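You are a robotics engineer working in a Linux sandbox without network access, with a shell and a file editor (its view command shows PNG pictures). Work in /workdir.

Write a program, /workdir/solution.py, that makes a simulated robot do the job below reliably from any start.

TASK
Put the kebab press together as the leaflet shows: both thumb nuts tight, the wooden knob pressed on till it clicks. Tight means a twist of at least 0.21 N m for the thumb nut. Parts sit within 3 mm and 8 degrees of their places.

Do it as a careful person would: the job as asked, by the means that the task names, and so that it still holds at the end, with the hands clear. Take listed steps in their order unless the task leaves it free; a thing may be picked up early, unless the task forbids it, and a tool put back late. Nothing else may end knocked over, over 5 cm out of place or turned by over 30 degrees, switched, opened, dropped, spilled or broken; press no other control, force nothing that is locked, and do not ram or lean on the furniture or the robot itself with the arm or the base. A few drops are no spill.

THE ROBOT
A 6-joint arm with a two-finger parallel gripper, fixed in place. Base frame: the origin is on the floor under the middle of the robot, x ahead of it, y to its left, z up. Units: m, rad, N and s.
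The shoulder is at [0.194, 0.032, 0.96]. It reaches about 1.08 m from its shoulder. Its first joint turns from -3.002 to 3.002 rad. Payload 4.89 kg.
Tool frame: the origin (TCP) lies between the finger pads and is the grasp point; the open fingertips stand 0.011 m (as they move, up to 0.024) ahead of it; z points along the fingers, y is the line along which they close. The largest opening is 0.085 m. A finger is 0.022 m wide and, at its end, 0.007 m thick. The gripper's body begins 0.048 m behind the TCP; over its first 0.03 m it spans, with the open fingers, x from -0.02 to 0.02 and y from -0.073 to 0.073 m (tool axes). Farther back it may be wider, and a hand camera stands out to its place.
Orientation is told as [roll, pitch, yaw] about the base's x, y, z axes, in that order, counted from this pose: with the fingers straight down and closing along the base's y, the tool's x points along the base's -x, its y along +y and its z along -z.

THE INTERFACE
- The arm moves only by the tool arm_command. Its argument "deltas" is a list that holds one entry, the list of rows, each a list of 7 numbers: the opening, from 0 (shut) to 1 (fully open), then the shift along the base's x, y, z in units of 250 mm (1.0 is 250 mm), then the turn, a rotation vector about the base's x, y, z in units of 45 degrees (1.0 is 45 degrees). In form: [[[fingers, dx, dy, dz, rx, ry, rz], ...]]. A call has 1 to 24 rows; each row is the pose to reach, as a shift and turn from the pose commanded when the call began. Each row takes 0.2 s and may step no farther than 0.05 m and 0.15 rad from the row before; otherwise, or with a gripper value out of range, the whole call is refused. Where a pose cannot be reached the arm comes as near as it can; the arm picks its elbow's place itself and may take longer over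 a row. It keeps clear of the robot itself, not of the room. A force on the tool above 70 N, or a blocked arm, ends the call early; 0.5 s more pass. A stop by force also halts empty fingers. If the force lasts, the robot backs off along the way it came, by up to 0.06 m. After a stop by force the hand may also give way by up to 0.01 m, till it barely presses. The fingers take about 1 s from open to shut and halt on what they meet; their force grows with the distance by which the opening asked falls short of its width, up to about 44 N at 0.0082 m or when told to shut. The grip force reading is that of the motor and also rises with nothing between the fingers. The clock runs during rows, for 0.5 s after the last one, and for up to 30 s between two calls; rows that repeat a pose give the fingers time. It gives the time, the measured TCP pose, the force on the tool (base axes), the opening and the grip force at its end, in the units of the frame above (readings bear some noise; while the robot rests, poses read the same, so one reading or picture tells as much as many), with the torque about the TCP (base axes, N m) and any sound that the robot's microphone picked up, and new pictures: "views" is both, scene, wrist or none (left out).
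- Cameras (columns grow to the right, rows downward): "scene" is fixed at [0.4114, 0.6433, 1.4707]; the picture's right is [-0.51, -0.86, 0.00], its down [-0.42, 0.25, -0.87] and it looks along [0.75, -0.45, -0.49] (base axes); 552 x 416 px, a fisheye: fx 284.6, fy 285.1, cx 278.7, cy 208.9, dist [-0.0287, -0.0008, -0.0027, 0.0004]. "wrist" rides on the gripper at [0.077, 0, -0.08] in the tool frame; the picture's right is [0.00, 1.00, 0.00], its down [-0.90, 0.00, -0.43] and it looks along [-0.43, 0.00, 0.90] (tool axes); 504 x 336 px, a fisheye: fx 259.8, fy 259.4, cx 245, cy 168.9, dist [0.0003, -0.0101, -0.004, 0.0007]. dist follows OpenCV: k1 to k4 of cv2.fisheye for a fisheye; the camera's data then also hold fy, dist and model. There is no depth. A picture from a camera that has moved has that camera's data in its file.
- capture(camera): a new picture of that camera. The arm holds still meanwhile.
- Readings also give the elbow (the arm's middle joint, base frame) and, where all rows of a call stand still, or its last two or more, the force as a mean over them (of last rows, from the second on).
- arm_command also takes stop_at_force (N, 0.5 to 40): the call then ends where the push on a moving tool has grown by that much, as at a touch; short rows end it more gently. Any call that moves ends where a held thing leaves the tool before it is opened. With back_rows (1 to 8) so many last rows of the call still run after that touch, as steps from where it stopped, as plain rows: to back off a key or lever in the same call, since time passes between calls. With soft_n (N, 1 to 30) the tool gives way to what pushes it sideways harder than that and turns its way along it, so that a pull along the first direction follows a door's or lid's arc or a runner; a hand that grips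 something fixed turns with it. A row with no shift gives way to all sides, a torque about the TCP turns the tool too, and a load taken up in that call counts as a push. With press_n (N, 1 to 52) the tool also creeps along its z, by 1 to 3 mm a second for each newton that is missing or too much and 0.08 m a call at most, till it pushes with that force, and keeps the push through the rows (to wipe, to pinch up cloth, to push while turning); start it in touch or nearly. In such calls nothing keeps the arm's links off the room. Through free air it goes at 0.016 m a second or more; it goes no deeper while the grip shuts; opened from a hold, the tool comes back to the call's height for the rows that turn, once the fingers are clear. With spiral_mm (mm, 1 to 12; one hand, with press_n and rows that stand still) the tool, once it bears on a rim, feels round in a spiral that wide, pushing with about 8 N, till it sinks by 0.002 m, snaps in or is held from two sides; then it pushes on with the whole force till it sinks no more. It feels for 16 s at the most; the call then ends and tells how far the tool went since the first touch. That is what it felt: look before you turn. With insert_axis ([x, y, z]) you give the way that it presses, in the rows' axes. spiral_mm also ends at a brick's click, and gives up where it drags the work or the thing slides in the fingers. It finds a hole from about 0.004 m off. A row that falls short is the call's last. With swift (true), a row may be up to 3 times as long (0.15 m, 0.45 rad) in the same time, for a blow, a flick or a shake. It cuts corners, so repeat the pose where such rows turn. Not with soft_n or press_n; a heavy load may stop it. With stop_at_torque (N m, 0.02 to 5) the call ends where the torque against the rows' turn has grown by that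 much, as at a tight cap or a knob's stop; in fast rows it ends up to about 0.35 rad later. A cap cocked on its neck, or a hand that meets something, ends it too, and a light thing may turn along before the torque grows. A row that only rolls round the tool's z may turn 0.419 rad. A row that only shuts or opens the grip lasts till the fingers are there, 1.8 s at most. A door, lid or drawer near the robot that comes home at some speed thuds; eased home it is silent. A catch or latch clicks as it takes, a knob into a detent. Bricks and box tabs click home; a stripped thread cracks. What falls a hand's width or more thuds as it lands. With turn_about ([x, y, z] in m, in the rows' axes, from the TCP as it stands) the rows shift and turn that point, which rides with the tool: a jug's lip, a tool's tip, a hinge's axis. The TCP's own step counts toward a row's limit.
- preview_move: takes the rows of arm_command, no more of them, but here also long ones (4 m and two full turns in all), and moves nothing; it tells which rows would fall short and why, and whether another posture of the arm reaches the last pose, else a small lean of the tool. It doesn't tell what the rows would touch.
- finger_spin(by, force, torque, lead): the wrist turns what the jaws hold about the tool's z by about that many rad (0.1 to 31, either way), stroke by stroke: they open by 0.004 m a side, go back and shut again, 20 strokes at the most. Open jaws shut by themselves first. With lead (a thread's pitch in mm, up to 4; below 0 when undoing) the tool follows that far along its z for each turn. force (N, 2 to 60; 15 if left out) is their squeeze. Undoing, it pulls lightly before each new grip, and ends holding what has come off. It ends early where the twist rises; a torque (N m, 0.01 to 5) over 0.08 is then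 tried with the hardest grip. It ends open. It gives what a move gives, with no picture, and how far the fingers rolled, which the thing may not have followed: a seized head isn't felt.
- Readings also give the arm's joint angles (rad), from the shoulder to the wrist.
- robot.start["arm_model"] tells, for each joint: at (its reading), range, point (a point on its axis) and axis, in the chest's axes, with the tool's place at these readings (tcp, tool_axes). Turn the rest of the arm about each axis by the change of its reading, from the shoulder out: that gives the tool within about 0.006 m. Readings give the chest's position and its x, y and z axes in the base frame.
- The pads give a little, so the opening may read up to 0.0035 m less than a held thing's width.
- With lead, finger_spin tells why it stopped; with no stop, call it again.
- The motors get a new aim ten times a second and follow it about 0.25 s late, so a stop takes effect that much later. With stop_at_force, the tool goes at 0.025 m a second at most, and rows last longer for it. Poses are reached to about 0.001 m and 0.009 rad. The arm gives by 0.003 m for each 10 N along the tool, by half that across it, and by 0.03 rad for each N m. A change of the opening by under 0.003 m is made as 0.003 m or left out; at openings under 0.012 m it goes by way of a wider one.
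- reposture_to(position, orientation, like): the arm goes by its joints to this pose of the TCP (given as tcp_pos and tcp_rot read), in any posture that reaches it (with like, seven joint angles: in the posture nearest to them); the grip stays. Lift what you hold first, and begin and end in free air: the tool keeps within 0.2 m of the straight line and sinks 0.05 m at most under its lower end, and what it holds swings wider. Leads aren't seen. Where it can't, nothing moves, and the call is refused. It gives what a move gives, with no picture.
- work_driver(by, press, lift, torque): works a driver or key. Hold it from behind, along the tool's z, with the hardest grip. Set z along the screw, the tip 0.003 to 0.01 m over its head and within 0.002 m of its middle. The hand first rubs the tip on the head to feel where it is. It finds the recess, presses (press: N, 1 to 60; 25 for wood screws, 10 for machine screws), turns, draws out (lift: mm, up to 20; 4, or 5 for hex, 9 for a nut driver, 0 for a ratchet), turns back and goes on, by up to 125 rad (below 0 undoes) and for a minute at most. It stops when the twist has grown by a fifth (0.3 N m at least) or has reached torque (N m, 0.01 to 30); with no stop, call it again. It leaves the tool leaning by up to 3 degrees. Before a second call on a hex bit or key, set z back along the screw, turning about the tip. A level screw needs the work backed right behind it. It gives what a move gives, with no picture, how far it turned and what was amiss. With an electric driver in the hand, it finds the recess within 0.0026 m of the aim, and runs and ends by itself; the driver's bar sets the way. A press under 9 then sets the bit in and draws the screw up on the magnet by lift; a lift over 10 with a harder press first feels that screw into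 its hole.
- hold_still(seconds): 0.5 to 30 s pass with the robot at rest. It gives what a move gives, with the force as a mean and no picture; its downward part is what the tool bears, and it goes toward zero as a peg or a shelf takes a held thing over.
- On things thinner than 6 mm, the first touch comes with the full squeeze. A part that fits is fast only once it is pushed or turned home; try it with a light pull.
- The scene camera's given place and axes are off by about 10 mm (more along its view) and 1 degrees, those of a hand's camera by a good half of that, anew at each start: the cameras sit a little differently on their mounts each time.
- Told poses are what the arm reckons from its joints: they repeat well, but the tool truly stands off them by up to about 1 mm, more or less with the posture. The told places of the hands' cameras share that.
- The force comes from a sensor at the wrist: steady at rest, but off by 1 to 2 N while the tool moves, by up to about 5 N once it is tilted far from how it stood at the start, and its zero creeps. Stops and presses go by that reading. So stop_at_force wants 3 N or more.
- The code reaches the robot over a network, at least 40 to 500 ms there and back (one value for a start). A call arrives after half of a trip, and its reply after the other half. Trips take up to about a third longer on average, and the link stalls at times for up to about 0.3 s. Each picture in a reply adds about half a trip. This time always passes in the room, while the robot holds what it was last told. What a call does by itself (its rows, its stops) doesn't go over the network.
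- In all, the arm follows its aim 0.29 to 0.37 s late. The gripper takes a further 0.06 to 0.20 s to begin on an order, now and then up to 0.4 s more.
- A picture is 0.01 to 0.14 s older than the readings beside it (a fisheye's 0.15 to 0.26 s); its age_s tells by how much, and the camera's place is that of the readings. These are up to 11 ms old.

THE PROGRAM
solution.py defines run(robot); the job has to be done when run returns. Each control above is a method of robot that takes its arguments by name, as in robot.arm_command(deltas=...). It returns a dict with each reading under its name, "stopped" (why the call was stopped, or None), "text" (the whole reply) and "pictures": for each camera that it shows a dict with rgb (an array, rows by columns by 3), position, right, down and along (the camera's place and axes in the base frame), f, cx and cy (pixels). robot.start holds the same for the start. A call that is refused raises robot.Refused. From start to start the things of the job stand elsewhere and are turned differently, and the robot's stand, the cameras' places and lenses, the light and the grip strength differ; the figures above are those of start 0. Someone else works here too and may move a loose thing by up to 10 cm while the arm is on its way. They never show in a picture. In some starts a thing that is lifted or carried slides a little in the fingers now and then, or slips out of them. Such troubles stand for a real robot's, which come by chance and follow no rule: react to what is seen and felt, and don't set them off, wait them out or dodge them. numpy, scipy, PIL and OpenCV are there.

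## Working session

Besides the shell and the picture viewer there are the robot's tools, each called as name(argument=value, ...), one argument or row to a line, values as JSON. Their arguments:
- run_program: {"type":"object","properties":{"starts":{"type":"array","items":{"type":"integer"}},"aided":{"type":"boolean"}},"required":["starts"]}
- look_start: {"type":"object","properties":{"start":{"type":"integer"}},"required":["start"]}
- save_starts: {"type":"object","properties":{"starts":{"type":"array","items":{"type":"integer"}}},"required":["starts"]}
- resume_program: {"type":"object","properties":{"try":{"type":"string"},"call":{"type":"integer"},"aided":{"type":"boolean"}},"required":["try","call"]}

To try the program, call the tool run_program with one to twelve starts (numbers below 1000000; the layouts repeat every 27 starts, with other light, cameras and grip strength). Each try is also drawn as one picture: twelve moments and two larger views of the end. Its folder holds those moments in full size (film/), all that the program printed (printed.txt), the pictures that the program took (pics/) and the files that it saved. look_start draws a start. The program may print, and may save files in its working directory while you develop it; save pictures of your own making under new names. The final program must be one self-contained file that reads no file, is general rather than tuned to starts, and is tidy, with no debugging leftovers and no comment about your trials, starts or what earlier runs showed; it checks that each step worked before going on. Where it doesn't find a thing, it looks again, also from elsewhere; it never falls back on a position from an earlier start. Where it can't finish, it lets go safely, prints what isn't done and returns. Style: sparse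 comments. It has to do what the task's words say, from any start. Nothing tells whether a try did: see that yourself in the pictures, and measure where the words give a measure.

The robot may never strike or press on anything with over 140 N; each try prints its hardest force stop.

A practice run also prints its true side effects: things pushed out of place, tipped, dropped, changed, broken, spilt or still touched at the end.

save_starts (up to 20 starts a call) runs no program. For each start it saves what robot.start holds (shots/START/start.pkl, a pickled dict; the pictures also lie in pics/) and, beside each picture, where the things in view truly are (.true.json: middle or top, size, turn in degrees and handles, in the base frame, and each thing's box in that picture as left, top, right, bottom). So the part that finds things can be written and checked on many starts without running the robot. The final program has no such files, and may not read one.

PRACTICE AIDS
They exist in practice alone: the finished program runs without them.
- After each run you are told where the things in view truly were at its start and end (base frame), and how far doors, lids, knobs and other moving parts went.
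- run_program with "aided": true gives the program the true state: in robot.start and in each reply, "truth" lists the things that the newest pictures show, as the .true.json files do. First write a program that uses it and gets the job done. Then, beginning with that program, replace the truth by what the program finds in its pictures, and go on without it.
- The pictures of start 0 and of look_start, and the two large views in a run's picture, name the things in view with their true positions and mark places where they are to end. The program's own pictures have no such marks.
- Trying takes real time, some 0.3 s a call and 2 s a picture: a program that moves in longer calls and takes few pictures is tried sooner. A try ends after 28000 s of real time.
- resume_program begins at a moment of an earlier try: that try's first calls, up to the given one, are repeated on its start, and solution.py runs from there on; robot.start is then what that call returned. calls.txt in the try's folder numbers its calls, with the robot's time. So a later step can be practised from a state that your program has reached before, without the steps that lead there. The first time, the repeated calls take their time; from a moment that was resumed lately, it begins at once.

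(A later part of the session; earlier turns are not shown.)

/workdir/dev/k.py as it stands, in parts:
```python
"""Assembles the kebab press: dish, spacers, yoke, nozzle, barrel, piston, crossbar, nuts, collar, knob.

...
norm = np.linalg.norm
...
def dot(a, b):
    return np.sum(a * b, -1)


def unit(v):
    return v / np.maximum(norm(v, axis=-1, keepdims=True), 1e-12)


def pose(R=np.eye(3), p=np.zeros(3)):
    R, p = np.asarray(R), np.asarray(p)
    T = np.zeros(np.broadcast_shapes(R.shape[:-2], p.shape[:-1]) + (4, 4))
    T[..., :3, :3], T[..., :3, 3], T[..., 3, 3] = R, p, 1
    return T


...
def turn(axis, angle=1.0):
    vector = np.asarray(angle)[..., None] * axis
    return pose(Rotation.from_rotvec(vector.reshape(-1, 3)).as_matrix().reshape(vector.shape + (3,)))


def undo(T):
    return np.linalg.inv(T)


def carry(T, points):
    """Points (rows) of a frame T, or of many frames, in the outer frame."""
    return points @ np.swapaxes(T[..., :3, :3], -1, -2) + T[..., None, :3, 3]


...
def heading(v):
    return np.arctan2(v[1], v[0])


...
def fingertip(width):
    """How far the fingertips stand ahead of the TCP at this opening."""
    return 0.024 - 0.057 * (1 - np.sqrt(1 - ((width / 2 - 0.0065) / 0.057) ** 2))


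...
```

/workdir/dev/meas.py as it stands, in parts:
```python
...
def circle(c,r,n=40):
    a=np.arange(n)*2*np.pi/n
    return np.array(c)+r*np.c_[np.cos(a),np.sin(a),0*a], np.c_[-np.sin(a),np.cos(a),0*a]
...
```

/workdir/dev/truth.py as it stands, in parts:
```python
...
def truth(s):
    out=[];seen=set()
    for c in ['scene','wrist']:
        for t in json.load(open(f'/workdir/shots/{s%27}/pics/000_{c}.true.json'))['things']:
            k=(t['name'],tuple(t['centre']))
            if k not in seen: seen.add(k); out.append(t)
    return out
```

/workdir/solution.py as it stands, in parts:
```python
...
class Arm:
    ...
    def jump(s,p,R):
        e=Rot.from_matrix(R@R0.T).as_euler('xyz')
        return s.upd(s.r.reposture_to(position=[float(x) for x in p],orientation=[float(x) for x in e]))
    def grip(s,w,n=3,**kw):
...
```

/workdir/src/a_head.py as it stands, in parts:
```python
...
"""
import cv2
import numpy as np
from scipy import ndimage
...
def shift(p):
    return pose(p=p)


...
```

View /workdir/tmp/m.png

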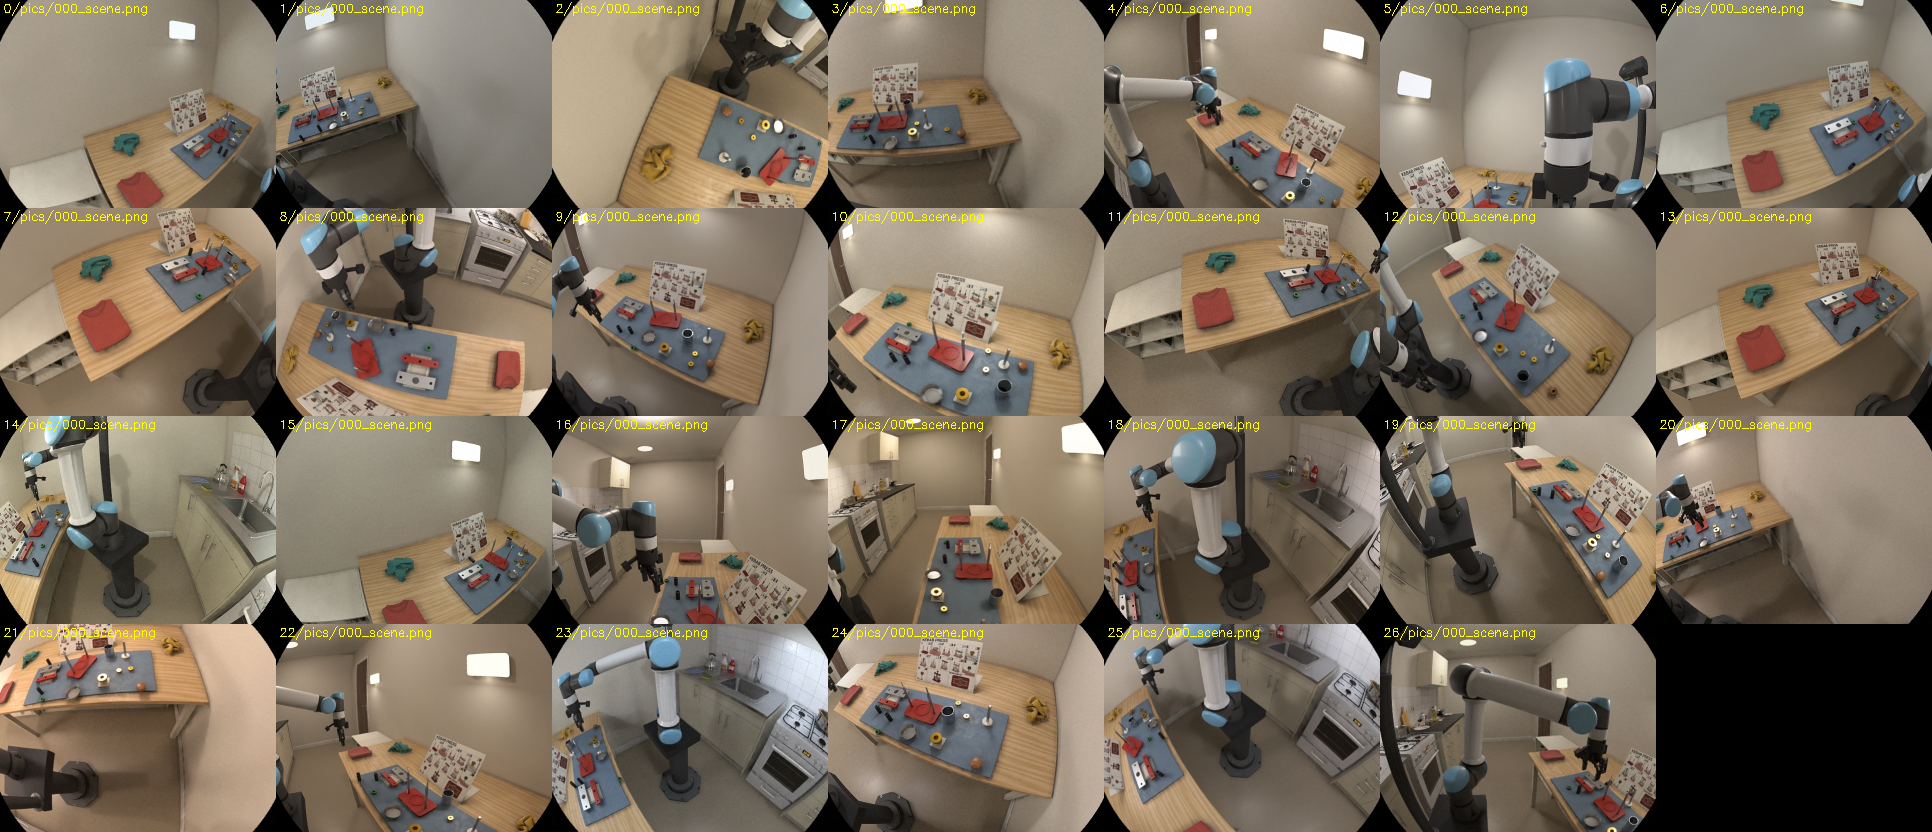

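```bash
cd /workdir && cat > src/c_shapes.py <<'E'


# ---------------------------------------------------------------- shapes

TABLE_TOP, BOARD_TOP, POST = 0.74, 0.752, 0.072


def slab(z0, z1, r, top=None, bore=0, bore_top=None, box=(0, 0), x=0, holes=0):
    """An upright disc, cone or box with corner radius r, a bore, and holes for the posts (mm)."""
    half = np.maximum(np.array(box) / 2 - r, 0)
    return np.array([x, z0, z1, *half, r, top or r, bore, bore_top or bore, holes]) / 1000


def slab_distance(slabs, points):
    x0, z0, z1, hx, hy, r0, r1, b0, b1, holes = slabs.T
    x, y, z = points[:, 0, None] - x0, points[:, 1, None], points[:, 2, None]
    k = np.clip((z - z0) / (z1 - z0), 0, 1)
    u, v = abs(x) - hx, abs(y) - hy
    flat = np.hypot(np.maximum(u, 0), np.maximum(v, 0)) + np.minimum(np.maximum(u, v), 0) - r0 - k * (r1 - r0)
    if b1.any():
        flat = np.maximum(flat, np.where(b1 > 0, b0 + k * (b1 - b0) - np.hypot(x, y), -1))
    if holes.any():
        flat = np.maximum(flat, holes - np.hypot(abs(x) - POST, y))
    up = np.maximum(z0 - z, z - z1)
    return (np.hypot(np.maximum(flat, 0), np.maximum(up, 0)) + np.minimum(np.maximum(flat, up), 0)).min(1)


def outline(x, z, hx, hy, r, step):
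    """Points, tangents and outward normals round a rounded box; r below zero is a hole."""
    count = 4 * int(np.ceil(abs(r) * np.pi / 2 / step + (0 if hx else 2)))
    angles = (np.arange(count) + 0.5) * 2 * np.pi / count
    out = np.c_[np.cos(angles), np.sin(angles), 0 * angles]
    base = np.sign(out) * [hx, hy, 0]
    for normal, along, far, half in ((X, Y, hx, hy), (Y, X, hy, hx)):
        run = np.linspace(-half, half, int(2 * half / step))[:, None] * along
        base = np.vstack([base, run + far * normal, run - far * normal])
        out = np.vstack([out, 0 * run + normal, 0 * run - normal])
    return np.stack([base + abs(r) * out + [x, 0, z], np.cross(Z, out), np.sign(r) * out], 1)


class Kind:
    """Shape and colour of a thing, the tilts at which it can lie, and where it is gripped."""

    def __init__(self, name, colour, slabs, rests=(0,), dome=(), grips=(), flips=False):
        self.name, self.colour, self.grips, self.flips = name, colour, grips, flips
        self.rests = np.radians(rests)
        self.sharp = np.array(slabs)
        self.slabs = np.array(slabs + [slab(a[0], b[0], a[1], b[1]) for a, b in zip(dome, dome[1:])])
        x0, z0, z1, hx, hy, r0, r1 = self.slabs.T[:7]
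        widest = np.maximum(r0, r1)
        self.half = np.array([max(abs(x0) + hx + widest), max(hy + widest), max(z1) / 2])
        self.height, self.round = max(z1), not hx.any()
        self.step = np.clip(self.half[0] / 10, 0.002, 0.02)
        rims = []
        for x, z0, z1, hx, hy, r0, r1, b0, b1, holes in self.sharp:
            step = self.step if hx else min(self.step, 0.004)
            for z, r, bore in ((z0, r0, b0), (z1, r1, b1)):
                rims.append(outline(x, z, hx, hy, r, step))
                rims += [outline(at, z, 0, 0, -size, min(step, 0.003))
                         for at, size in ((x, bore), (-POST, holes), (POST, holes)) if size]
        self.rims = np.vstack(rims)
        self.dome = np.vstack([self.rims[:0]] + [outline(0, z / 1000, 0, 0, r / 1000, 0.003) for z, r in dome])
        grid = np.stack(np.meshgrid(*[np.linspace(-h, h, 2 * int(h / 0.012) + 3) for h in 0.9 * self.half]), -1)
        grid = grid.reshape(-1, 3) + self.half * Z
        self.body = np.vstack([self.rims[::3, 0], self.dome[::5, 0], grid[slab_distance(self.slabs, grid) < 0.002]])

    def edges(self, eye):
        """Points, tangents and outward normals of all that may show as an edge from the eye."""
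        edges = [self.rims]
        for x, z0, z1, hx, _, r0, r1 in self.sharp[:, :7]:
            sight = eye - x * X
            facing = (r0 + (r1 - r0) / (z1 - z0) * (sight[2] - z0)) / max(norm(sight[:2]), 1e-6)
            if not hx and abs(facing) < 0.9:
                k = np.linspace(0, 1, int((z1 - z0) / min(self.step, 0.003)) + 2)[1:-1, None]
                for angle in heading(sight) + np.arccos(facing) * np.array([-1, 1]):
                    out = np.cos(angle) * X + np.sin(angle) * Y
                    along = (r1 - r0) * out + (z1 - z0) * Z
                    edges.append(np.stack([x * X + r0 * out + z0 * Z + k * along, 0 * k + unit(along), 0 * k + out], 1))
        if len(self.dome):
            rays, ahead = self.dome[:, 0] - eye, unit(self.half * Z - eye)
            flat = rays / dot(rays, ahead)[:, None] @ np.linalg.svd(ahead[None])[2][1:].T
            hull = self.dome[cv2.convexHull(flat.astype(np.float32), returnPoints=False)[:, 0]]
            hull[:, 1] = unit(np.roll(hull[:, 0], 1, 0) - np.roll(hull[:, 0], -1, 0))
            hull[:, 2] = unit(hull[:, 0] - hull[:, 0].mean(0))
            edges.append(hull)
        return np.vstack(edges)


BOARD = Kind("board", "blue", [slab(0, 12, 1, box=(860, 340))])
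STAND = Kind("stand", "red", [slab(0, 18, 12, box=(200, 124)), slab(18, 21, 39.5, bore=37)]
             + [slab(*size, x=x) for x in (-72, 72) for size in ((18, 163, 6.25), (163, 194, 3.6))])
HOLDER = Kind("holder", "white", [slab(0, 8, 1, box=(60, 60)), slab(8, 26, 21, bore=16.5)])
REST = Kind("rest", "white", [slab(0, 8, 1, box=(110, 170))] + [slab(8, 14, 1, box=(8, 170), x=x) for x in (-48, 48)])
DISH = Kind("dish", "steel", [slab(0, 2, 34.5, 35.5), slab(2, 23, 35.5, 45.5, 33.5, 43.5)])
SPACER = Kind("spacer", "black", [slab(0, 58, 12.5, bore=7)], (0, 90), flips=True)
YOKE = Kind("yoke", "white", [slab(0, 12, 1, bore=16, box=(180, 58), holes=6.75)], flips=True)
NOZZLE = Kind("nozzle", "brass", [slab(0, 10, 11, 15.5), slab(10, 28, 15.5), slab(28, 40, 25, bore=10)], (0, 65, 180))
BARREL = Kind("barrel", "steel", [slab(0, 75, 29, bore=25.5)], (0, 90), flips=True)
PISTON = Kind("piston", "white", [slab(0, 14, 25), slab(14, 125, 7)], (0, 99))
BAR = Kind("crossbar", "red", [slab(0, 14, 1, bore=7.5, box=(180, 34), holes=4.3)], flips=True)
NUT = Kind("thumb nut", "brass", [slab(0, 16, 14.7, bore=3.6)], (0, 90, 30), flips=True)
COLLAR = Kind("collar", "green", [slab(0, 16, 16, bore=7.5)], (0, 90, 30), flips=True)
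KNOB = Kind("knob", "brown", [slab(0, 12, 13.5, bore=7)], (0, 64, 180),
            dome=[(12, 13.5), (16, 20.5), (20, 23.7), (24, 24), (28, 23.2), (32, 19), (35, 11), (36, 4)])


class Thing:
    def __init__(self, kind, at):
        self.kind, self.pose = kind, at

    @property
    def place(self):
        return self.pose[:3, 3]

    @property
    def middle(self):
        return self.pose[:3, 3] + self.pose[:3, 2] * self.kind.height / 2


def distance(things, points, limit):
    """Distance of each point from the nearest of the things, up to a limit."""
    flat = points.reshape(-1, 3)
    found = np.full(len(flat), float(limit))
    for thing in things:
        extent = abs(thing.pose[:3, :3]) @ thing.kind.half + limit
        near = np.flatnonzero(abs(flat[:, 0] - thing.middle[0]) < extent[0])
        near = near[np.all(abs(flat[near] - thing.middle) < extent, 1)]
        if len(near):
            local = (flat[near] - thing.place) @ thing.pose[:3, :3]
            found[near] = np.minimum(found[near], slab_distance(thing.kind.slabs, local))
    return found.reshape(points.shape[:-1])


def resting(kind, place, tilt=0.0, yaw=0.0):
    """Pose of a thing that lies with its middle over place and its lowest point at that height."""
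    T = turn(Z, yaw) @ turn(X, tilt)
    T[:3, 3] = place - T[:3, 2] * kind.height / 2 * [1, 1, 0] - Z * carry(T, kind.body)[:, 2].min()
    return T
E
cat > src/d_view.py <<'E'


# ---------------------------------------------------------------- pictures

def sample(image, uv, how=cv2.INTER_LINEAR):
    uv = uv.astype(np.float32)
    return cv2.remap(image, uv[..., 0], uv[..., 1], how, borderMode=cv2.BORDER_REPLICATE)


def told_pose(picture):
    u, _, v = np.linalg.svd(np.c_[picture["right"], picture["down"], picture["along"]])
    return pose(u @ v, picture["position"])


class Mount:
    """The wrist camera's pose in the tool frame: as told, and as calibrated."""

    def __init__(self, told):
        self.told, self.true = told, told.copy()


class View:
    """A picture of the wrist camera, with the tool's pose and the finger opening."""

    def __init__(self, picture, width, mount):
        self.lens, self.width, self.mount = picture, width, mount
        self.tool = told_pose(picture) @ undo(mount.told)
        self.rgb = picture["rgb"].astype(np.float32)
        self.light = cv2.GaussianBlur((self.rgb / 255) ** 2.2, (0, 0), 0.7)
        rows, columns = self.rgb.shape[:2]
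        self.mask = np.zeros((rows, columns), np.uint8)
        cv2.circle(self.mask, (int(picture["cx"]), int(picture["cy"])), int(0.54 * columns), 2, -1)
        self.mask[:3] = self.mask[-3:] = self.mask[:, :3] = self.mask[:, -3:] = 0
        tip, half = fingertip(width), width / 2
        pad = [(x, half + y, tip - z) for x in (-0.011, 0.012) for y, z in ((-0.001, -0.001), (0.008, -0.001), (0.012, 0.04), (-0.001, 0.06))]
        link = [(0.02, half + 0.003, tip - 0.04), (0.015, half + 0.03, tip - 0.042), (0.015, 0.075, -0.055),
                (0.03, 0.075, -0.075), (0.03, half - 0.012, -0.075)]
        for corners in (np.array(part) * [1, side, 1] for part in (pad, link) for side in (-1, 1)):
            hull = cv2.convexHull(self.pixels(carry(self.tool, corners)).astype(np.int32))
            self.mask = np.minimum(self.mask, cv2.fillConvexPoly(0 * self.mask + 2, hull, 1))

    @property
    def camera(self):
        return self.tool @ self.mount.true

    def pixels(self, points):
        lens, camera = self.lens, self.camera
        local = (points - camera[:3, 3]) @ camera[:3, :3]
        r = np.hypot(local[..., 0], local[..., 1]) + 1e-9
        t = np.minimum(np.arctan2(r, local[..., 2]), 1.5)
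        scale = t * np.polyval([*lens["dist"][::-1], 1], t * t) / r
        return local[..., :2] * scale[..., None] * [lens["f"], lens["fy"]] + [lens["cx"], lens["cy"]]

    def slopes(self, points):
        """Pixels per metre along x, y and z."""
        return (self.pixels(points[:, None] + 1e-5 * np.eye(3)) - self.pixels(points)[:, None]) / 1e-5

    def shows(self, points):
        """Which points lie in the picture and are not behind the fingers."""
        uv = np.clip(np.rint(self.pixels(points)), 0, np.array(self.mask.shape[::-1]) - 1).astype(int)
        state = self.mask[uv[..., 1], uv[..., 0]]
        local = (points - self.tool[:3, 3]) @ self.tool[:3, :3]
        between = (abs(local[..., 1]) < self.width / 2 - 0.001) | (local[..., 0] > 0.013) & (local[..., 2] < 0.03)
        return (state == 2) | (state == 1) & between

    def clear(self, points, things, steps=50):
        """Which points are not hidden by these things."""
        rays = self.camera[:3, 3] - points
        along = np.minimum(np.geomspace(0.0008, 0.25, steps), norm(rays, axis=1)[:, None])
        return distance(things, points[:, None] + along[..., None] * unit(rays)[:, None], 0.0001).min(1) > -0.0001

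    def edges(self, thing, others=(), steps=50):
        """Visible edge points of a thing, their pixels, and the edges' normals in the picture."""
        edges = thing.kind.edges(carry(undo(thing.pose), self.camera[None, :3, 3])[0]) @ thing.pose[:3, :3].T
        edges[:, 0] += thing.place
        edges = edges[self.shows(edges[:, 0])]
        edges = edges[self.clear(edges[:, 0] + 0.0005 * edges[:, 2], {thing, *others}, steps)]
        uv = self.pixels(edges[:, 0])
        along = unit(self.pixels(edges[:, 0] + 1e-5 * edges[:, 1]) - uv)
        return edges[:, 0], uv, along[:, ::-1] * [-1, 1]

    def profiles(self, uv, normals, reach):
        """Offsets along the normals, and how steeply the light and its tone change there."""
        offsets = np.arange(-reach - 1, reach + 1.1, 0.5)
        across = uv[:, None] + offsets[:, None] * normals[:, None]
        aside = normals[:, None, ::-1] * [-0.8, 0.8]
        light = (sample(self.light, across + aside, cv2.INTER_CUBIC) + sample(self.light, across - aside, cv2.INTER_CUBIC)) / 2
        steep = norm(light[:, 2:] - light[:, :-2], axis=2)
        return offsets[1:-1], steep, steep / (light[:, 1:-1].max(2) + 0.02) ** 0.6
E
cat > dev/build.py <<'E'
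import glob,sys,re
def source(debug=True,files=None):
    out=''
    for f in sorted(files or glob.glob('/workdir/src/*.py')):
        if not debug and f.endswith('_dbg.py'): continue
        t=open(f).read()
        if not debug: t=''.join(l for l in t.splitlines(True) if '#dbg' not in l)
        out+=t
    return out
if __name__=='__main__':
    final='final' in sys.argv
    extra=''.join(open(a).read() for a in sys.argv[1:] if a.endswith('.py'))
    open('/workdir/solution.py','w').write(source(not final)+extra)
    open('/workdir/dev/k.py','w').write(source(True))
    print('built','final' if final else 'debug',len(source(not final).splitlines()),'lines')
E
cat > dev/u.py <<'E'
import sys,json,glob,pickle,time,os
sys.path.insert(0,'/workdir/dev')
import build
open('/workdir/dev/k.py','w').write(build.source(True))
from k import *
import k as K
np.set_printoptions(precision=4,suppress=True,linewidth=200)
_a=np.radians(25.5)
NOM=pose(np.array([[0,1,0],[-np.cos(_a),0,-np.sin(_a)],[-np.sin(_a),0,np.cos(_a)]]).T,[0.077,0,-0.08])
def pic(f):
    j=json.load(open(f.replace('.png','.json'))); j['rgb']=cv2.imread(f)[...,::-1].copy(); j['dist']=np.array(j['dist']); return j
def overlay(v,things,sc=3,others=None,col=(0,255,0),im=None,mask=False):
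    if im is None:
        im=cv2.resize(v.rgb[...,::-1].astype(np.uint8),None,fx=sc,fy=sc,interpolation=cv2.INTER_CUBIC)
    if mask:
        m=cv2.resize(v.mask,None,fx=sc,fy=sc,interpolation=cv2.INTER_NEAREST); im[m==1]=im[m==1]//2+np.uint8([0,0,90]); im[m==0]=im[m==0]//2+np.uint8([90,0,0])
    for t in things:
        P,uv,n=v.edges(t,[o for o in (things if others is None else others) if o.kind is not BOARD])
        for p in uv: cv2.circle(im,tuple(np.rint(((p+0.5)*sc-0.5)*16).astype(int)),12 if sc>2 else 8,col,-1,cv2.LINE_AA,4)
    return im
def crop(im,v,p,half,sc):
    c=(v.pixels(np.array(p)[None])[0]*sc).astype(int); h=int(half*sc)
    im=cv2.copyMakeBorder(im,h,h,h,h,cv2.BORDER_CONSTANT); c=np.clip(c,0,[im.shape[1]-2*h,im.shape[0]-2*h])
    return im[c[1]:c[1]+2*h,c[0]:c[0]+2*h]
def grid(ims,cols,out='/workdir/tmp/m.png',labels=None):
    h=max(i.shape[0] for i in ims); w=max(i.shape[1] for i in ims); rows=(len(ims)+cols-1)//cols
    M=np.zeros((rows*h,cols*w,3),np.uint8)
    for k,i in enumerate(ims):
        i=i.copy()
        if labels: cv2.putText(i,str(labels[k]),(3,14),cv2.FONT_HERSHEY_SIMPLEX,0.5,(0,255,255),1)
        M[k//cols*h:k//cols*h+i.shape[0],k%cols*w:k%cols*w+i.shape[1]]=i
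    cv2.imwrite(out,M)
KINDS={'press stand':STAND,'steel dish':DISH,'black spacer':SPACER,'wide yoke':YOKE,'brass nozzle':NOZZLE,'steel barrel':BARREL,'white piston':PISTON,'red crossbar':BAR,'green collar':COLLAR,'thumb nut':NUT,'wooden knob':KNOB,'white nozzle holder':HOLDER}
def true_things(s):
    from truth import truth
    out=[]
    for t in truth(s):
        k=KINDS.get(t['name']) or (REST if 'rest' in t['name'] else BOARD if 'board' in t['name'] else None)
        if k is None: continue
        out.append(Thing(k,resting(k,np.array([*t['centre'][:2],t['foot_top_z'][0]]),np.radians(t['tilt']),np.radians(t['yaw']))))
    return out
E
cat > dev/t1.py <<'E'
from u import *
c=json.load(open('/workdir/dev/cal0.json'))
m=Mount(NOM); m.true=NOM@pose(Rotation.from_rotvec([c['h3'],c['h4'],c['h5']]).as_matrix(),[c['h0'],c['h1'],c['h2']])
T=true_things(0)
for t in T: t.pose[0,3]+=0.0013
T.append(Thing(REST,resting(REST,np.array([.776,-.042,.752]),0,np.pi/2)))
ims=[]
for n,w in ((4,.085),(104,.04),(109,0),(43,.085)):
    t0=time.time(); v=View(pic('/workdir/runs/007_start0/pics/%03d_wrist.png'%n),w,m); t1=time.time()
    ims.append(overlay(v,T,2,mask=True)); print(t1-t0,time.time()-t1)
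grid(ims,2)
print([(k.name,len(k.rims),len(k.body)) for k in KINDS.values()])
E
cd dev && python3 t1.py; grep SNAP ../runs/007_start0/printed.txt | tail -5
```

```text
0.022039175033569336 0.1517338752746582
0.01282501220703125 0.11161184310913086
0.012464523315429688 0.1149129867553711
0.013082265853881836 0.09226679801940918
[('stand', 588, 459), ('dish', 452, 228), ('spacer', 160, 82), ('yoke', 292, 392), ('nozzle', 396, 196), ('barrel', 272, 203), ('piston', 200, 98), ('crossbar', 224, 297), ('collar', 184, 122), ('thumb nut', 152, 111), ('knob', 144, 178), ('holder', 352, 191)]
SNAP w [0.5995, -0.1005, 1.0499] [0.005, -0.002, 0.002] 0.0605 [0.5, -0.2, 0.6]
SNAP w [0.5995, -0.1005, 1.0499] [0.005, -0.002, 0.002] 0.0504 [0.1, -0.2, 0.9]
SNAP w [0.5995, -0.1005, 1.0499] [0.005, -0.002, 0.002] 0.0305 [0.5, -0.1, 0.5]
SNAP w [0.5995, -0.1005, 1.0499] [0.005, -0.002, 0.002] 0.0125 [0.5, -0.2, 0.6]
SNAP w [0.5995, -0.1005, 1.0499] [0.005, -0.002, 0.002] 0.0 [0.2, -0.3, 0.6]
```

View /workdir/tmp/m.png

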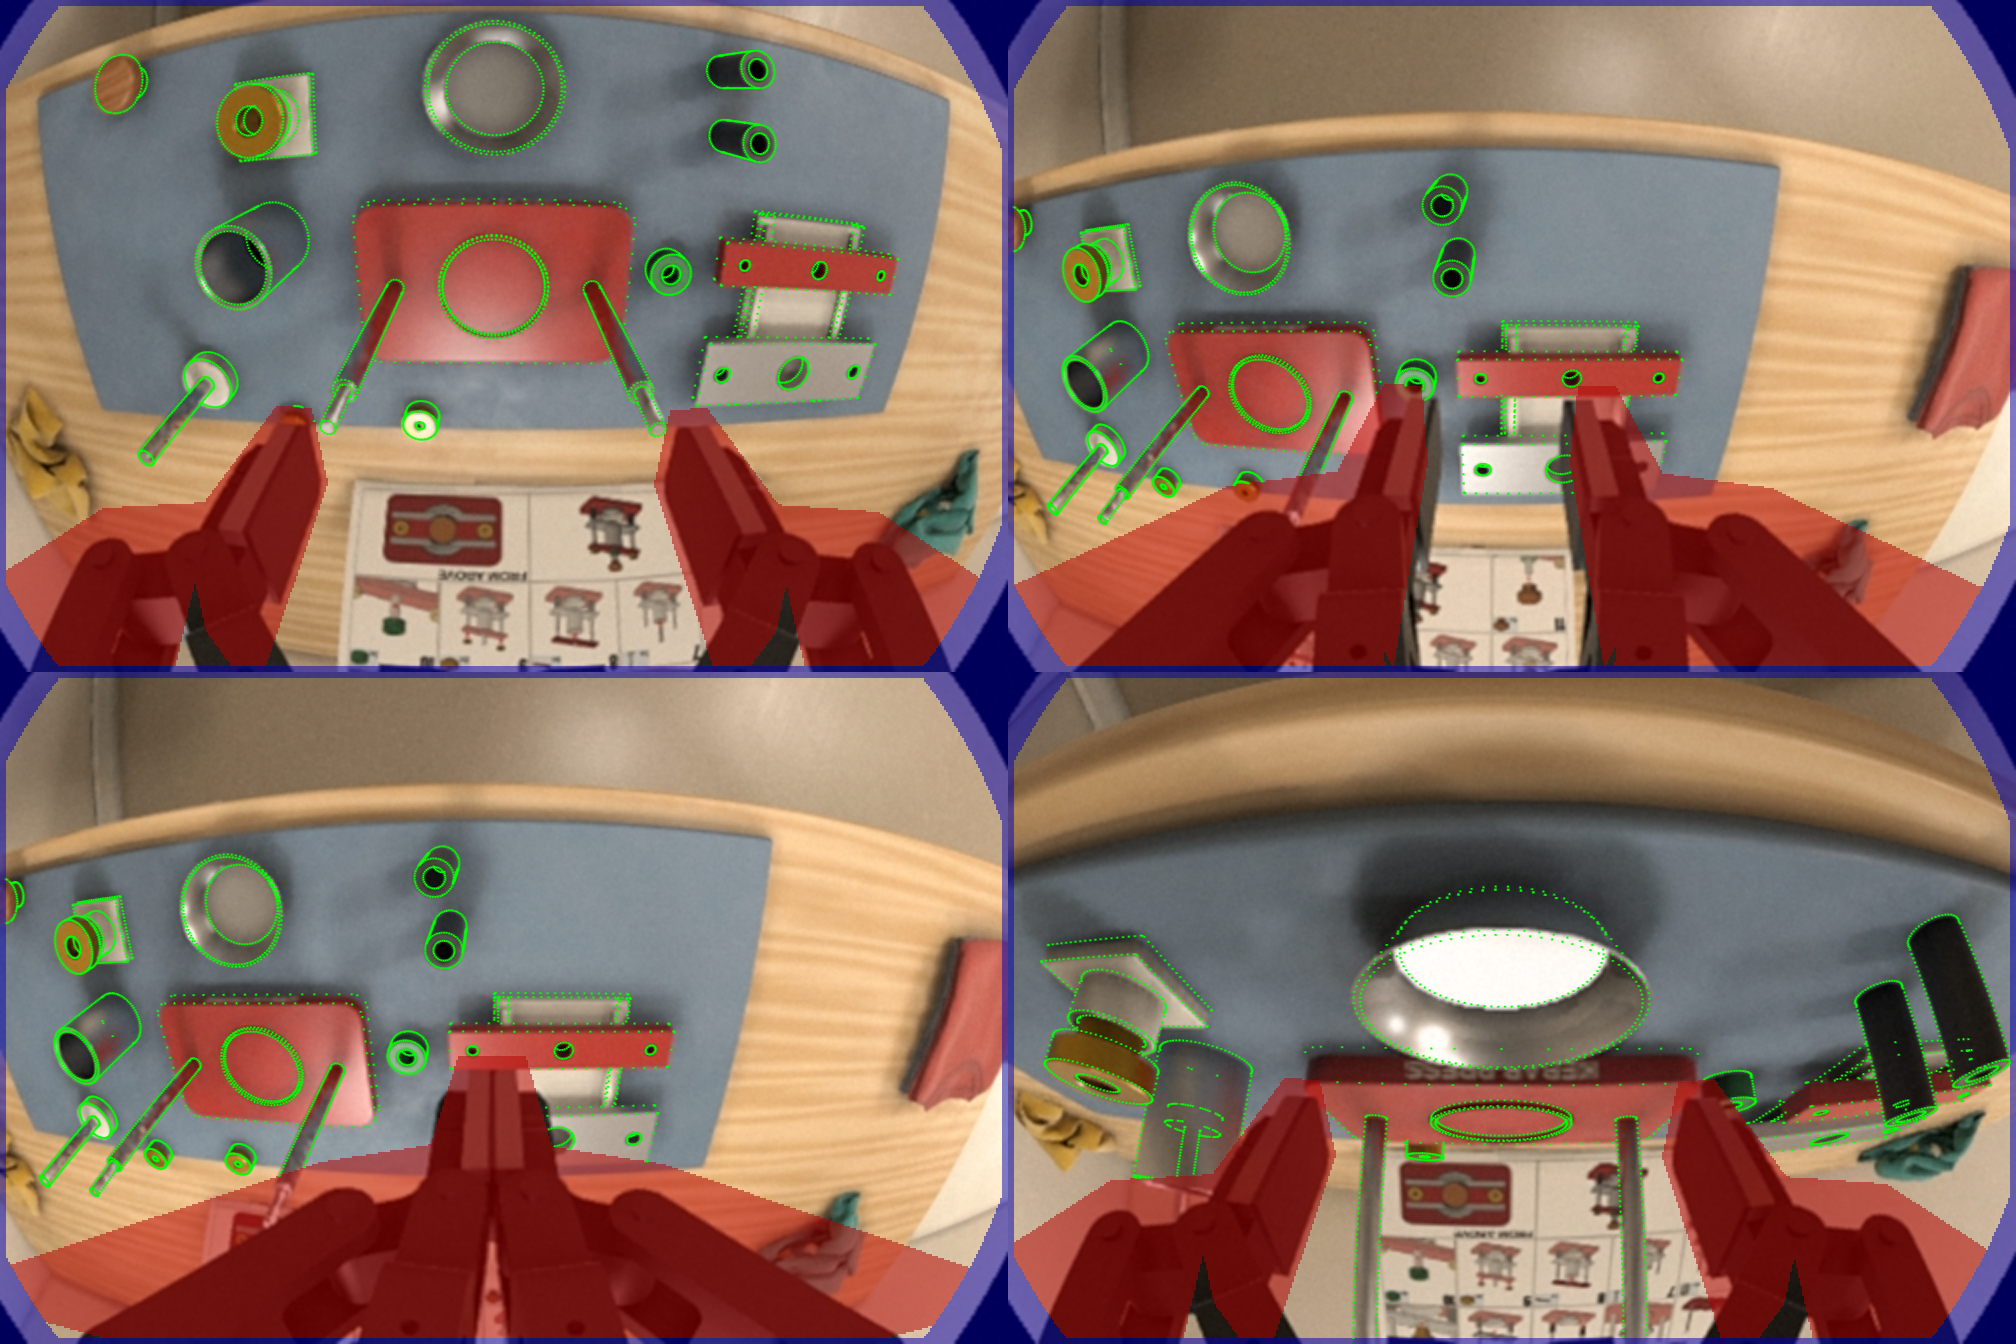

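```bash
cd /workdir && python3 - <<'E'
import re
p='src/d_view.py'; t=open(p).read()
t=t.replace('''    def clear(self, points, things, steps=50):
        """Which points are not hidden by these things."""
        rays = self.camera[:3, 3] - points
        along = np.minimum(np.geomspace(0.0008, 0.25, steps), norm(rays, axis=1)[:, None])
        return distance(things, points[:, None] + along[..., None] * unit(rays)[:, None], 0.0001).min(1) > -0.0001

    def edges(self, thing, others=(), steps=50):''','''    def clear(self, points, things):
        """Which points are not hidden by these things."""
        rays = self.camera[:3, 3] - points
        depth = 0.22 if len(things) > 1 else 2 * max(thing.kind.half.max() for thing in things)
        along = np.r_[np.geomspace(0.0008, 0.016, 10), np.arange(0.02, depth, 0.004)]
        along = np.minimum(along, norm(rays, axis=1)[:, None])
        return distance(things, points[:, None] + along[..., None] * unit(rays)[:, None], 0.0001).min(1) > -0.0001

    def edges(self, thing, others=()):''').replace("{thing, *others}, steps)","{thing, *others})")
t=t.replace('''        pad = [(x, half + y, tip - z) for x in (-0.011, 0.012) for y, z in ((-0.001, -0.001), (0.008, -0.001), (0.012, 0.04), (-0.001, 0.06))]
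        link = [(0.02, half + 0.003, tip - 0.04), (0.015, half + 0.03, tip - 0.042), (0.015, 0.075, -0.055),
                (0.03, 0.075, -0.075), (0.03, half - 0.012, -0.075)]
''','''        pad = [(x, half + y, tip - z) for x in (-0.011, 0.012)
               for y, z in ((-0.001, 0), (0.008, 0), (0.013, 0.025), (0.013, 0.07), (-0.001, 0.07))]
        link = [(0.015, half, tip - 0.045), (0.012, half + 0.027, tip - 0.041), (0.012, half / 2 + 0.055, -0.06),
                (0.03, 0.075, -0.08), (0.02, half - 0.008, -0.07)]
''')
t=t[:t.index('    def profiles')]+'''    @cached_property
    def ridges(self):
        """For each of eight directions, how clearly each pixel lies on an edge that faces that way."""
        smooth = cv2.GaussianBlur(self.rgb, (0, 0), 0.9)
        gx, gy = (cv2.Sobel(smooth, -1, *order, ksize=1) / 2 for order in ((1, 0), (0, 1)))
        xx, xy, yy = dot(gx, gx), dot(gx, gy), dot(gy, gy)
        maps = []
        for angle in np.arange(8) * np.pi / 8:
            c, s = float(np.cos(angle)), float(np.sin(angle))
            power = np.maximum(c * c * xx + 2 * c * s * xy + s * s * yy, 0)
            peak = power / (cv2.dilate(power, np.ones((3, 3))) + 1e-3)
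            maps.append(cv2.GaussianBlur(peak * power / (4 * (xx + yy) - 3 * power + 16), (0, 0), 0.6))
        return np.array(maps, np.float16)

    def support(self, uv, normals):
        bins = np.rint(np.arctan2(normals[:, 1], normals[:, 0]) * 8 / np.pi).astype(int) % 8
        uv = np.clip(np.rint(uv), 0, np.array(self.mask.shape[::-1]) - 1).astype(int)
        return self.ridges[bins, uv[..., 1], uv[..., 0]].astype(np.float32)

    def gaps(self, uv, normals, reach):
        """How far along each normal the picture's edge lies, and how much to trust it."""
        offsets = np.arange(-reach - 1, reach + 1.1, 0.5)
        across = uv[:, None] + offsets[:, None] * normals[:, None]
        aside = normals[:, None, ::-1] * [-0.8, 0.8]
        light = sum(sample(self.light, across + side * aside, cv2.INTER_CUBIC) for side in (-1, 1)) / 2
        steep = norm(light[:, 2:] - light[:, :-2], axis=2)
        before, here, after, offsets = steep[:, :-2], steep[:, 1:-1], steep[:, 2:], offsets[2:-2]
        contrast = here / (np.maximum(light[:, 2:-2].max(2), 0) + 0.01) ** 0.6
        merit = (here > before) & (here >= after)
        merit = merit * contrast ** 2 / (contrast ** 2 + 0.06 ** 2) * np.exp(-(offsets / reach) ** 2)
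        best = np.arange(len(uv)), merit.argmax(1)
        bend = np.minimum(before[best] - 2 * here[best] + after[best], -1e-9)
        return offsets[best[1]] + np.clip(0.25 * (before[best] - after[best]) / bend, -0.5, 0.5), merit[best]


# ---------------------------------------------------------------- fitting

def nudge(frame, delta):
    """The motion of a shift and turn (six numbers) along and about a frame's axes."""
    delta = np.asarray(delta)
    return frame @ shift(delta[..., :3]) @ turn(delta[..., 3:]) @ undo(frame)


def levers(points, slopes, frame):
    return np.c_[slopes @ frame[:3, :3], np.cross(points - frame[:3, 3], slopes) @ frame[:3, :3]]


def fit(views, groups, others, spread, reaches=(3, 2, 1.5), frame=None, mount=None):
    """Moves each rigid group of things, and the mount if given, till the edges match the pictures."""
    homes = [[thing.pose for thing in group] for group in groups]
    frames = [shift(group[0].middle) if frame is None else frame for group in groups]
    prior = (np.r_[np.tile(spread, len(groups)), [0.005] * 3, [0.01] * 3] + 1e-6) ** -2.0
    delta, home_mount = np.zeros(len(prior)), views[0].mount.true
    for reach in reaches:
        rows = []
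        for view, (i, group) in product(views, enumerate(groups)):
            for thing in group:
                points, uv, normals = view.edges(thing, others)
                if len(points):
                    slopes = dot(view.slopes(points), normals[:, None])
                    row = np.zeros((len(points), len(prior)))
                    row[:, 6 * i:6 * i + 6] = levers(points, slopes, frames[i])
                    row[:, -6:] = -levers(points, slopes, view.camera) if mount else 0
                    rows.append((row, *view.gaps(uv, normals, reach)))
        if not rows:
            return
        J, gaps, trust = (np.concatenate(column) for column in zip(*rows))
        step = 0 * delta
        for scale in (0.8, 0.5, 0.35, 0.35, 0.35):
            weighted = J.T * trust / (1 + ((gaps - J @ step) / (scale * reach)) ** 2)
            step = np.linalg.solve(weighted @ J + np.diag(prior), weighted @ gaps - prior * delta)
        delta += step
        for i, group in enumerate(groups):
            for thing, home in zip(group, homes[i]):
                thing.pose = nudge(frames[i], delta[6 * i:6 * i + 6]) @ home
        if mount:
            mount.true = home_mount @ nudge(np.eye(4), delta[-6:])
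'''
open(p,'w').write(t)
p='src/a_head.py'; t=open(p).read()
t=t.replace('import cv2\n','from functools import cached_property\nfrom itertools import product\n\nimport cv2\n')
open(p,'w').write(t)
p='src/b_kin.py'; t=open(p).read()
open(p,'w').write('\n\n'+t.lstrip('\n'))
p='src/c_shapes.py'; t=open(p).read()
t=t.replace("self.step = np.clip(self.half[0] / 10, 0.002, 0.02)","self.step = np.clip(self.half[0] / 20, 0.002, 0.02)").replace("slab(0, 18, 12, box","slab(3, 18, 12, box")
open(p,'w').write(t)
E
cat > dev/t2.py <<'E'
from u import *
import re
m=Mount(NOM)
T=true_things(0)
T.append(Thing(REST,resting(REST,np.array([.776,-.042,.752]),0,np.pi/2)))
fs=sorted(glob.glob('/workdir/runs/007_start0/pics/*wrist.png'))[1:27]
V=[View(pic(f),.085,m) for f in fs]
t0=time.time()
for r in ((4,3),(2,1.5,1.5)):
    fit(V,[[t] for t in T],T,[.003,.003,.0001,0,0,.02],r,mount=m)
    d=undo(NOM)@m.true; print(d[:3,3]*1000,Rotation.from_matrix(d[:3,:3]).as_rotvec(),time.time()-t0)
for t,t0 in zip(T,true_things(0)): print(t.kind.name,(t.place-t0.place)*1000)
pickle.dump((m.true,[t.pose for t in T]),open('/workdir/tmp/cal007.pkl','wb'))
# per-ring residuals
for t in T:
    rows={}
    for v in V:
        P,uv,n=v.edges(t,T)
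        if not len(P) or norm(v.camera[:3,3]-t.middle)>0.3: continue
        g,w=v.gaps(uv,n,2.5); s=dot(v.slopes(P),n[:,None])@t.pose[:3,:3]
        L=carry(undo(t.pose),P); E=t.kind.edges(carry(undo(t.pose),v.camera[None,:3,3])[0])
        i=np.argmin(norm(L[:,None]-E[None,:,0],axis=2),1); out=E[i,2]; gen=abs(E[i,1,2])>.5
        for l,o,ge,gg,ww,ss in zip(L,out,gen,g,w,s):
            c=np.array([np.sign(l[0])*POST if abs(abs(l[0])-POST)<.008 and abs(l[1])<.008 else 0,0])
            r=norm(l[:2]-c)
            rect=not t.kind.round and (abs(o[:2]).max()>.99999)
            key=('side',round(r*1000,1)) if ge else ('box',round(l[2]*1000),'xy'[int(abs(o[1])>.5)],round(dot(o,l)*1000,1)) if rect else ('ring',round(l[2]*1000),round(r*1000,1)*np.sign(dot(o[:2],l[:2]-c)))
            rows.setdefault(key,[]).append((dot(ss,o),ss[2],gg,ww))
    print(t.kind.name)
    for k in sorted(rows,key=str):
        a=np.array(rows[k])
        if len(a)<40 : continue
        x=np.zeros(2)
        for _ in range(10):
            w=a[:,3]/(1+((a[:,2]-a[:,:2]@x)/.5)**2); A=a[:,:2].T*w
            x=np.linalg.solve(A@a[:,:2]+np.eye(2)*1e6,A@a[:,2])
        print('    ',' '.join(map(str,k)),'n',len(a),'out %.2f dz %.2f  w %.2f'%(x[0]*1000,x[1]*1000,w.mean()))
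E
cd dev && python3 t2.py
```

```text
[-0.4445  1.7501 -2.226 ] [-0.0009 -0.0012 -0.0035] 4.733118534088135
[-0.3291  2.0474 -2.5979] [-0.0011 -0.002  -0.0038] 11.510071039199829
stand [ 1.2471 -0.0479  2.6524]
dish [ 1.1009 -0.9246 -0.1116]
spacer [ 1.7108 -0.3414 -0.1329]
spacer [ 1.6524 -0.5212 -0.0638]
yoke [ 1.5796 -0.919  -0.1786]
nozzle [ 1.8017 -0.4439 -0.0463]
barrel [ 1.8028 -0.1199 -0.2303]
piston [ 1.3108 -1.3426  0.7462]
crossbar [ 1.5574 -0.0173 -0.0777]
collar [ 2.0917 -0.0466 -0.2538]
thumb nut [ 1.7463 -0.9336 -0.2348]
thumb nut [ 2.1225 -0.9568 -0.1475]
knob [ 0.8173 -1.0824  0.2177]
holder [ 1.6857 -0.7683  0.062 ]
stand
     box 18 x 100.0 n 378 out -0.50 dz -0.24  w 0.53
     box 18 y 62.0 n 656 out -0.69 dz 0.11  w 0.61
     box 3 x 100.0 n 125 out -0.22 dz 0.14  w 0.37
     box 3 y 62.0 n 257 out -0.73 dz -0.12  w 0.41
     ring 163 3.6 n 84 out 0.25 dz -0.09  w 0.27
     ring 163 6.2 n 94 out 0.03 dz 0.27  w 0.43
     ring 163 6.3 n 53 out -0.15 dz 0.42  w 0.37
     ring 18 -37.0 n 613 out 0.49 dz 0.69  w 0.47
     ring 18 39.5 n 362 out -0.10 dz -0.69  w 0.37
     ring 18 6.2 n 149 out 0.18 dz 0.46  w 0.59
     ring 18 6.3 n 140 out 0.16 dz 0.45  w 0.56
     ring 194 3.6 n 128 out -0.29 dz 0.09  w 0.32
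     ring 21 -37.0 n 858 out -0.99 dz 0.34  w 0.25
     ring 21 39.5 n 708 out -0.21 dz -0.12  w 0.40
     side 3.6 n 179 out 0.07 dz -0.00  w 0.45
     side 6.2 n 809 out 0.13 dz -0.00  w 0.64
     side 6.3 n 667 out 0.10 dz -0.00  w 0.61
dish
     ring 0 34.5 n 222 out 0.10 dz -0.34  w 0.14
     ring 2 -33.5 n 510 out -0.72 dz -0.12  w 0.51
     ring 2 35.5 n 468 out -0.29 dz -0.96  w 0.13
     ring 23 -43.5 n 1011 out -1.02 dz 0.21  w 0.26
     ring 23 45.5 n 1044 out 0.12 dz -0.29  w 0.54
spacer
     ring 0 12.5 n 184 out -0.03 dz 0.47  w 0.71
     ring 58 -7.0 n 235 out -0.17 dz -0.17  w 0.35
     ring 58 12.5 n 346 out -0.20 dz 0.09  w 0.49
     side 12.5 n 432 out -0.11 dz 0.00  w 0.63
spacer
     ring 0 12.5 n 116 out -0.00 dz 0.44  w 0.72
     ring 58 -7.0 n 160 out -0.73 dz 0.02  w 0.45
     ring 58 12.5 n 233 out -0.24 dz -0.02  w 0.48
     side 12.5 n 279 out -0.14 dz -0.00  w 0.65
yoke
     box 0 y 29.0 n 125 out 0.42 dz 1.13  w 0.54
     box 12 x 90.0 n 60 out -0.55 dz 0.95  w 0.57
     box 12 y 29.0 n 256 out -0.25 dz -0.14  w 0.65
     ring 0 -16.0 n 46 out -0.42 dz 0.41  w 0.57
     ring 12 -16.0 n 139 out -0.51 dz 0.22  w 0.63
     ring 12 -6.7 n 100 out -0.37 dz 0.23  w 0.60
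     ring 12 -6.8 n 53 out -0.56 dz 0.45  w 0.61
nozzle
     ring 28 -10.0 n 75 out -0.40 dz -0.86  w 0.17
     ring 28 25.0 n 328 out 0.14 dz 0.63  w 0.49
     ring 40 -10.0 n 291 out -0.52 dz 0.03  w 0.59
     ring 40 25.0 n 616 out -0.26 dz 0.02  w 0.51
     side 25.0 n 72 out -0.19 dz -0.00  w 0.46
barrel
     ring 0 -25.5 n 40 out -0.64 dz 0.29  w 0.53
     ring 0 29.0 n 210 out 0.04 dz 0.37  w 0.22
     ring 75 -25.5 n 488 out -0.08 dz -0.36  w 0.36
     ring 75 29.0 n 531 out -0.05 dz -0.27  w 0.58
     side 29.0 n 409 out -0.04 dz 0.00  w 0.50
piston
     ring 0 25.0 n 81 out 0.02 dz 0.26  w 0.54
     ring 14 25.0 n 127 out -0.06 dz -0.85  w 0.75
     side 7.0 n 162 out -0.06 dz 0.00  w 0.75
crossbar
     box 0 y 17.0 n 169 out -0.02 dz 0.64  w 0.45
     box 14 x 90.0 n 66 out -0.25 dz 0.21  w 0.60
     box 14 y 17.0 n 328 out -0.12 dz 0.12  w 0.61
     ring 14 -4.3 n 200 out -0.41 dz 0.17  w 0.61
     ring 14 -7.5 n 101 out -0.17 dz 0.13  w 0.65
collar
     ring 0 16.0 n 191 out -0.18 dz 0.34  w 0.55
     ring 16 -7.5 n 206 out -0.35 dz -0.10  w 0.58
     ring 16 16.0 n 389 out -0.31 dz 0.10  w 0.53
     side 16.0 n 93 out -0.25 dz -0.00  w 0.45
thumb nut
     ring 16 14.7 n 56 out -0.36 dz 0.08  w 0.61
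thumb nut
     ring 0 14.7 n 51 out -0.15 dz 0.39  w 0.24
     ring 16 14.7 n 78 out -0.29 dz -0.45  w 0.40
knob
     ring 0 13.5 n 75 out 0.18 dz 0.24  w 0.35
     ring 20 23.7 n 61 out 0.25 dz -0.51  w 0.41
     ring 28 23.2 n 69 out 0.61 dz 0.83  w 0.35
holder
     box 0 x 30.0 n 163 out -0.02 dz 1.46  w 0.45
     box 0 y 30.0 n 207 out -0.04 dz 1.79  w 0.38
     box 8 x 30.0 n 318 out -0.30 dz -0.70  w 0.58
     box 8 y 30.0 n 280 out -0.09 dz -0.58  w 0.61
     ring 26 -16.5 n 153 out -0.15 dz -0.53  w 0.16
     ring 26 21.0 n 257 out -0.17 dz 0.41  w 0.52
     ring 8 21.0 n 274 out 0.12 dz 0.38  w 0.41
     side 21.0 n 100 out 0.02 dz 0.00  w 0.46
rest
     box 0 y 85.0 n 78 out -0.28 dz 1.47  w 0.57
     box 14 x -44.0 n 135 out 0.24 dz -0.17  w 0.07
     box 14 x 52.0 n 136 out -0.07 dz 0.03  w 0.32
     box 8 x -44.0 n 143 out 0.52 dz 0.63  w 0.26
     box 8 x 55.0 n 143 out 0.25 dz -1.72  w 0.37
     box 8 y 85.0 n 131 out 0.40 dz -0.21  w 0.50
```

```bash
cd /workdir && python3 - <<'E'
p='src/c_shapes.py'; t=open(p).read()
a=t.index('BOARD = Kind'); b=t.index('class Thing')
t=t[:a]+'''BOARD = Kind("board", "blue", [slab(0, 12, 1, box=(860, 340))])
STAND = Kind("stand", "red", [slab(0, 3, 12, box=(170, 90)), slab(3, 18, 12, box=(199, 123)), slab(18, 21, 39.4, bore=37.3)]
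             + [slab(*size, x=x) for x in (-72, 72) for size in ((18, 163, 6.3), (163, 194, 3.6))])
HOLDER = Kind("holder", "white", [slab(0, 7, 1, box=(60, 60)), slab(7, 26, 21, bore=16.5)])
REST = Kind("rest", "white", [slab(0, 7, 1, box=(110, 170))] + [slab(7, 14, 1, box=(8, 170), x=x) for x in (-48, 48)])
DISH = Kind("dish", "steel", [slab(0, 2, 34.5, 35.4), slab(2, 23, 35.4, 45.5, 34.2, 44.3)])
SPACER = Kind("spacer", "black", [slab(0, 58, 12.35, bore=7.3)], (0, 90), flips=True)
YOKE = Kind("yoke", "white", [slab(0, 12, 1, bore=16.4, box=(179.5, 57.7), holes=7.1)], flips=True)
NOZZLE = Kind("nozzle", "brass", [slab(0, 10, 11, 15.5), slab(10, 28, 15.5), slab(28, 40, 24.8, bore=10.5)], (0, 65, 180))
BARREL = Kind("barrel", "steel", [slab(0, 75, 29, bore=25.5)], (0, 90), flips=True)
PISTON = Kind("piston", "white", [slab(0, 13.5, 25), slab(13.5, 125, 7)], (0, 99))
BAR = Kind("crossbar", "red", [slab(0, 14, 1, bore=7.7, box=(179.6, 33.8), holes=4.7)], flips=True)
NUT = Kind("thumb nut", "brass", [slab(0, 16, 14.5, bore=3.8)], (0, 90, 30), flips=True)
COLLAR = Kind("collar", "green", [slab(0, 16, 15.8, bore=7.8)], (0, 90, 30), flips=True)
KNOB = Kind("knob", "brown", [slab(0, 12, 13.5, bore=7)], (0, 64, 180),
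            dome=[(12, 13.5), (16, 20.5), (20, 23.7), (24, 24), (28, 23.2), (32, 19), (35, 11), (36, 4)])


'''+t[b:]
open(p,'w').write(t)
E
cat > dev/t3.py <<'E'
from u import *
m=Mount(NOM)
T=true_things(0)
T.append(Thing(REST,resting(REST,np.array([.776,-.042,.752]),0,np.pi/2)))
m.true,P=pickle.load(open('/workdir/tmp/cal007.pkl','rb'))
for t,p in zip(T,P): t.pose=p
T[0].pose[2,3]=.752
ims=[]
def add(f,t,half=45,sc=4,w=.085):
    v=View(pic(f),w,m); a=overlay(v,[t],sc,T); b=overlay(v,[],sc)
    ims.extend([crop(b,v,t.middle,half,sc),crop(a,v,t.middle,half,sc)])
R='/workdir/runs/007_start0/pics/%03d_wrist.png'
knob=[t for t in T if t.kind is KNOB][0]
add(R%81,knob); add(R%85,knob); add(R%74,knob); add(R%95,[t for t in T if t.kind is NUT][0])
add(R%74,[t for t in T if t.kind is NOZZLE][0]); add(R%91,[t for t in T if t.kind is PISTON][0],90,2)
k2=Thing(KNOB,shift(T[0].place+[0,0,.213])); add('/workdir/runs/010_start0/pics/373_wrist.png',k2,30,6)
k2=Thing(NOZZLE,shift(T[0].place+[0,0,.06])); add('/workdir/runs/010_start0/pics/373_wrist.png',k2,30,6)
grid(ims,4)
E
cd dev && python3 t3.py
```

```text
(no output)
```

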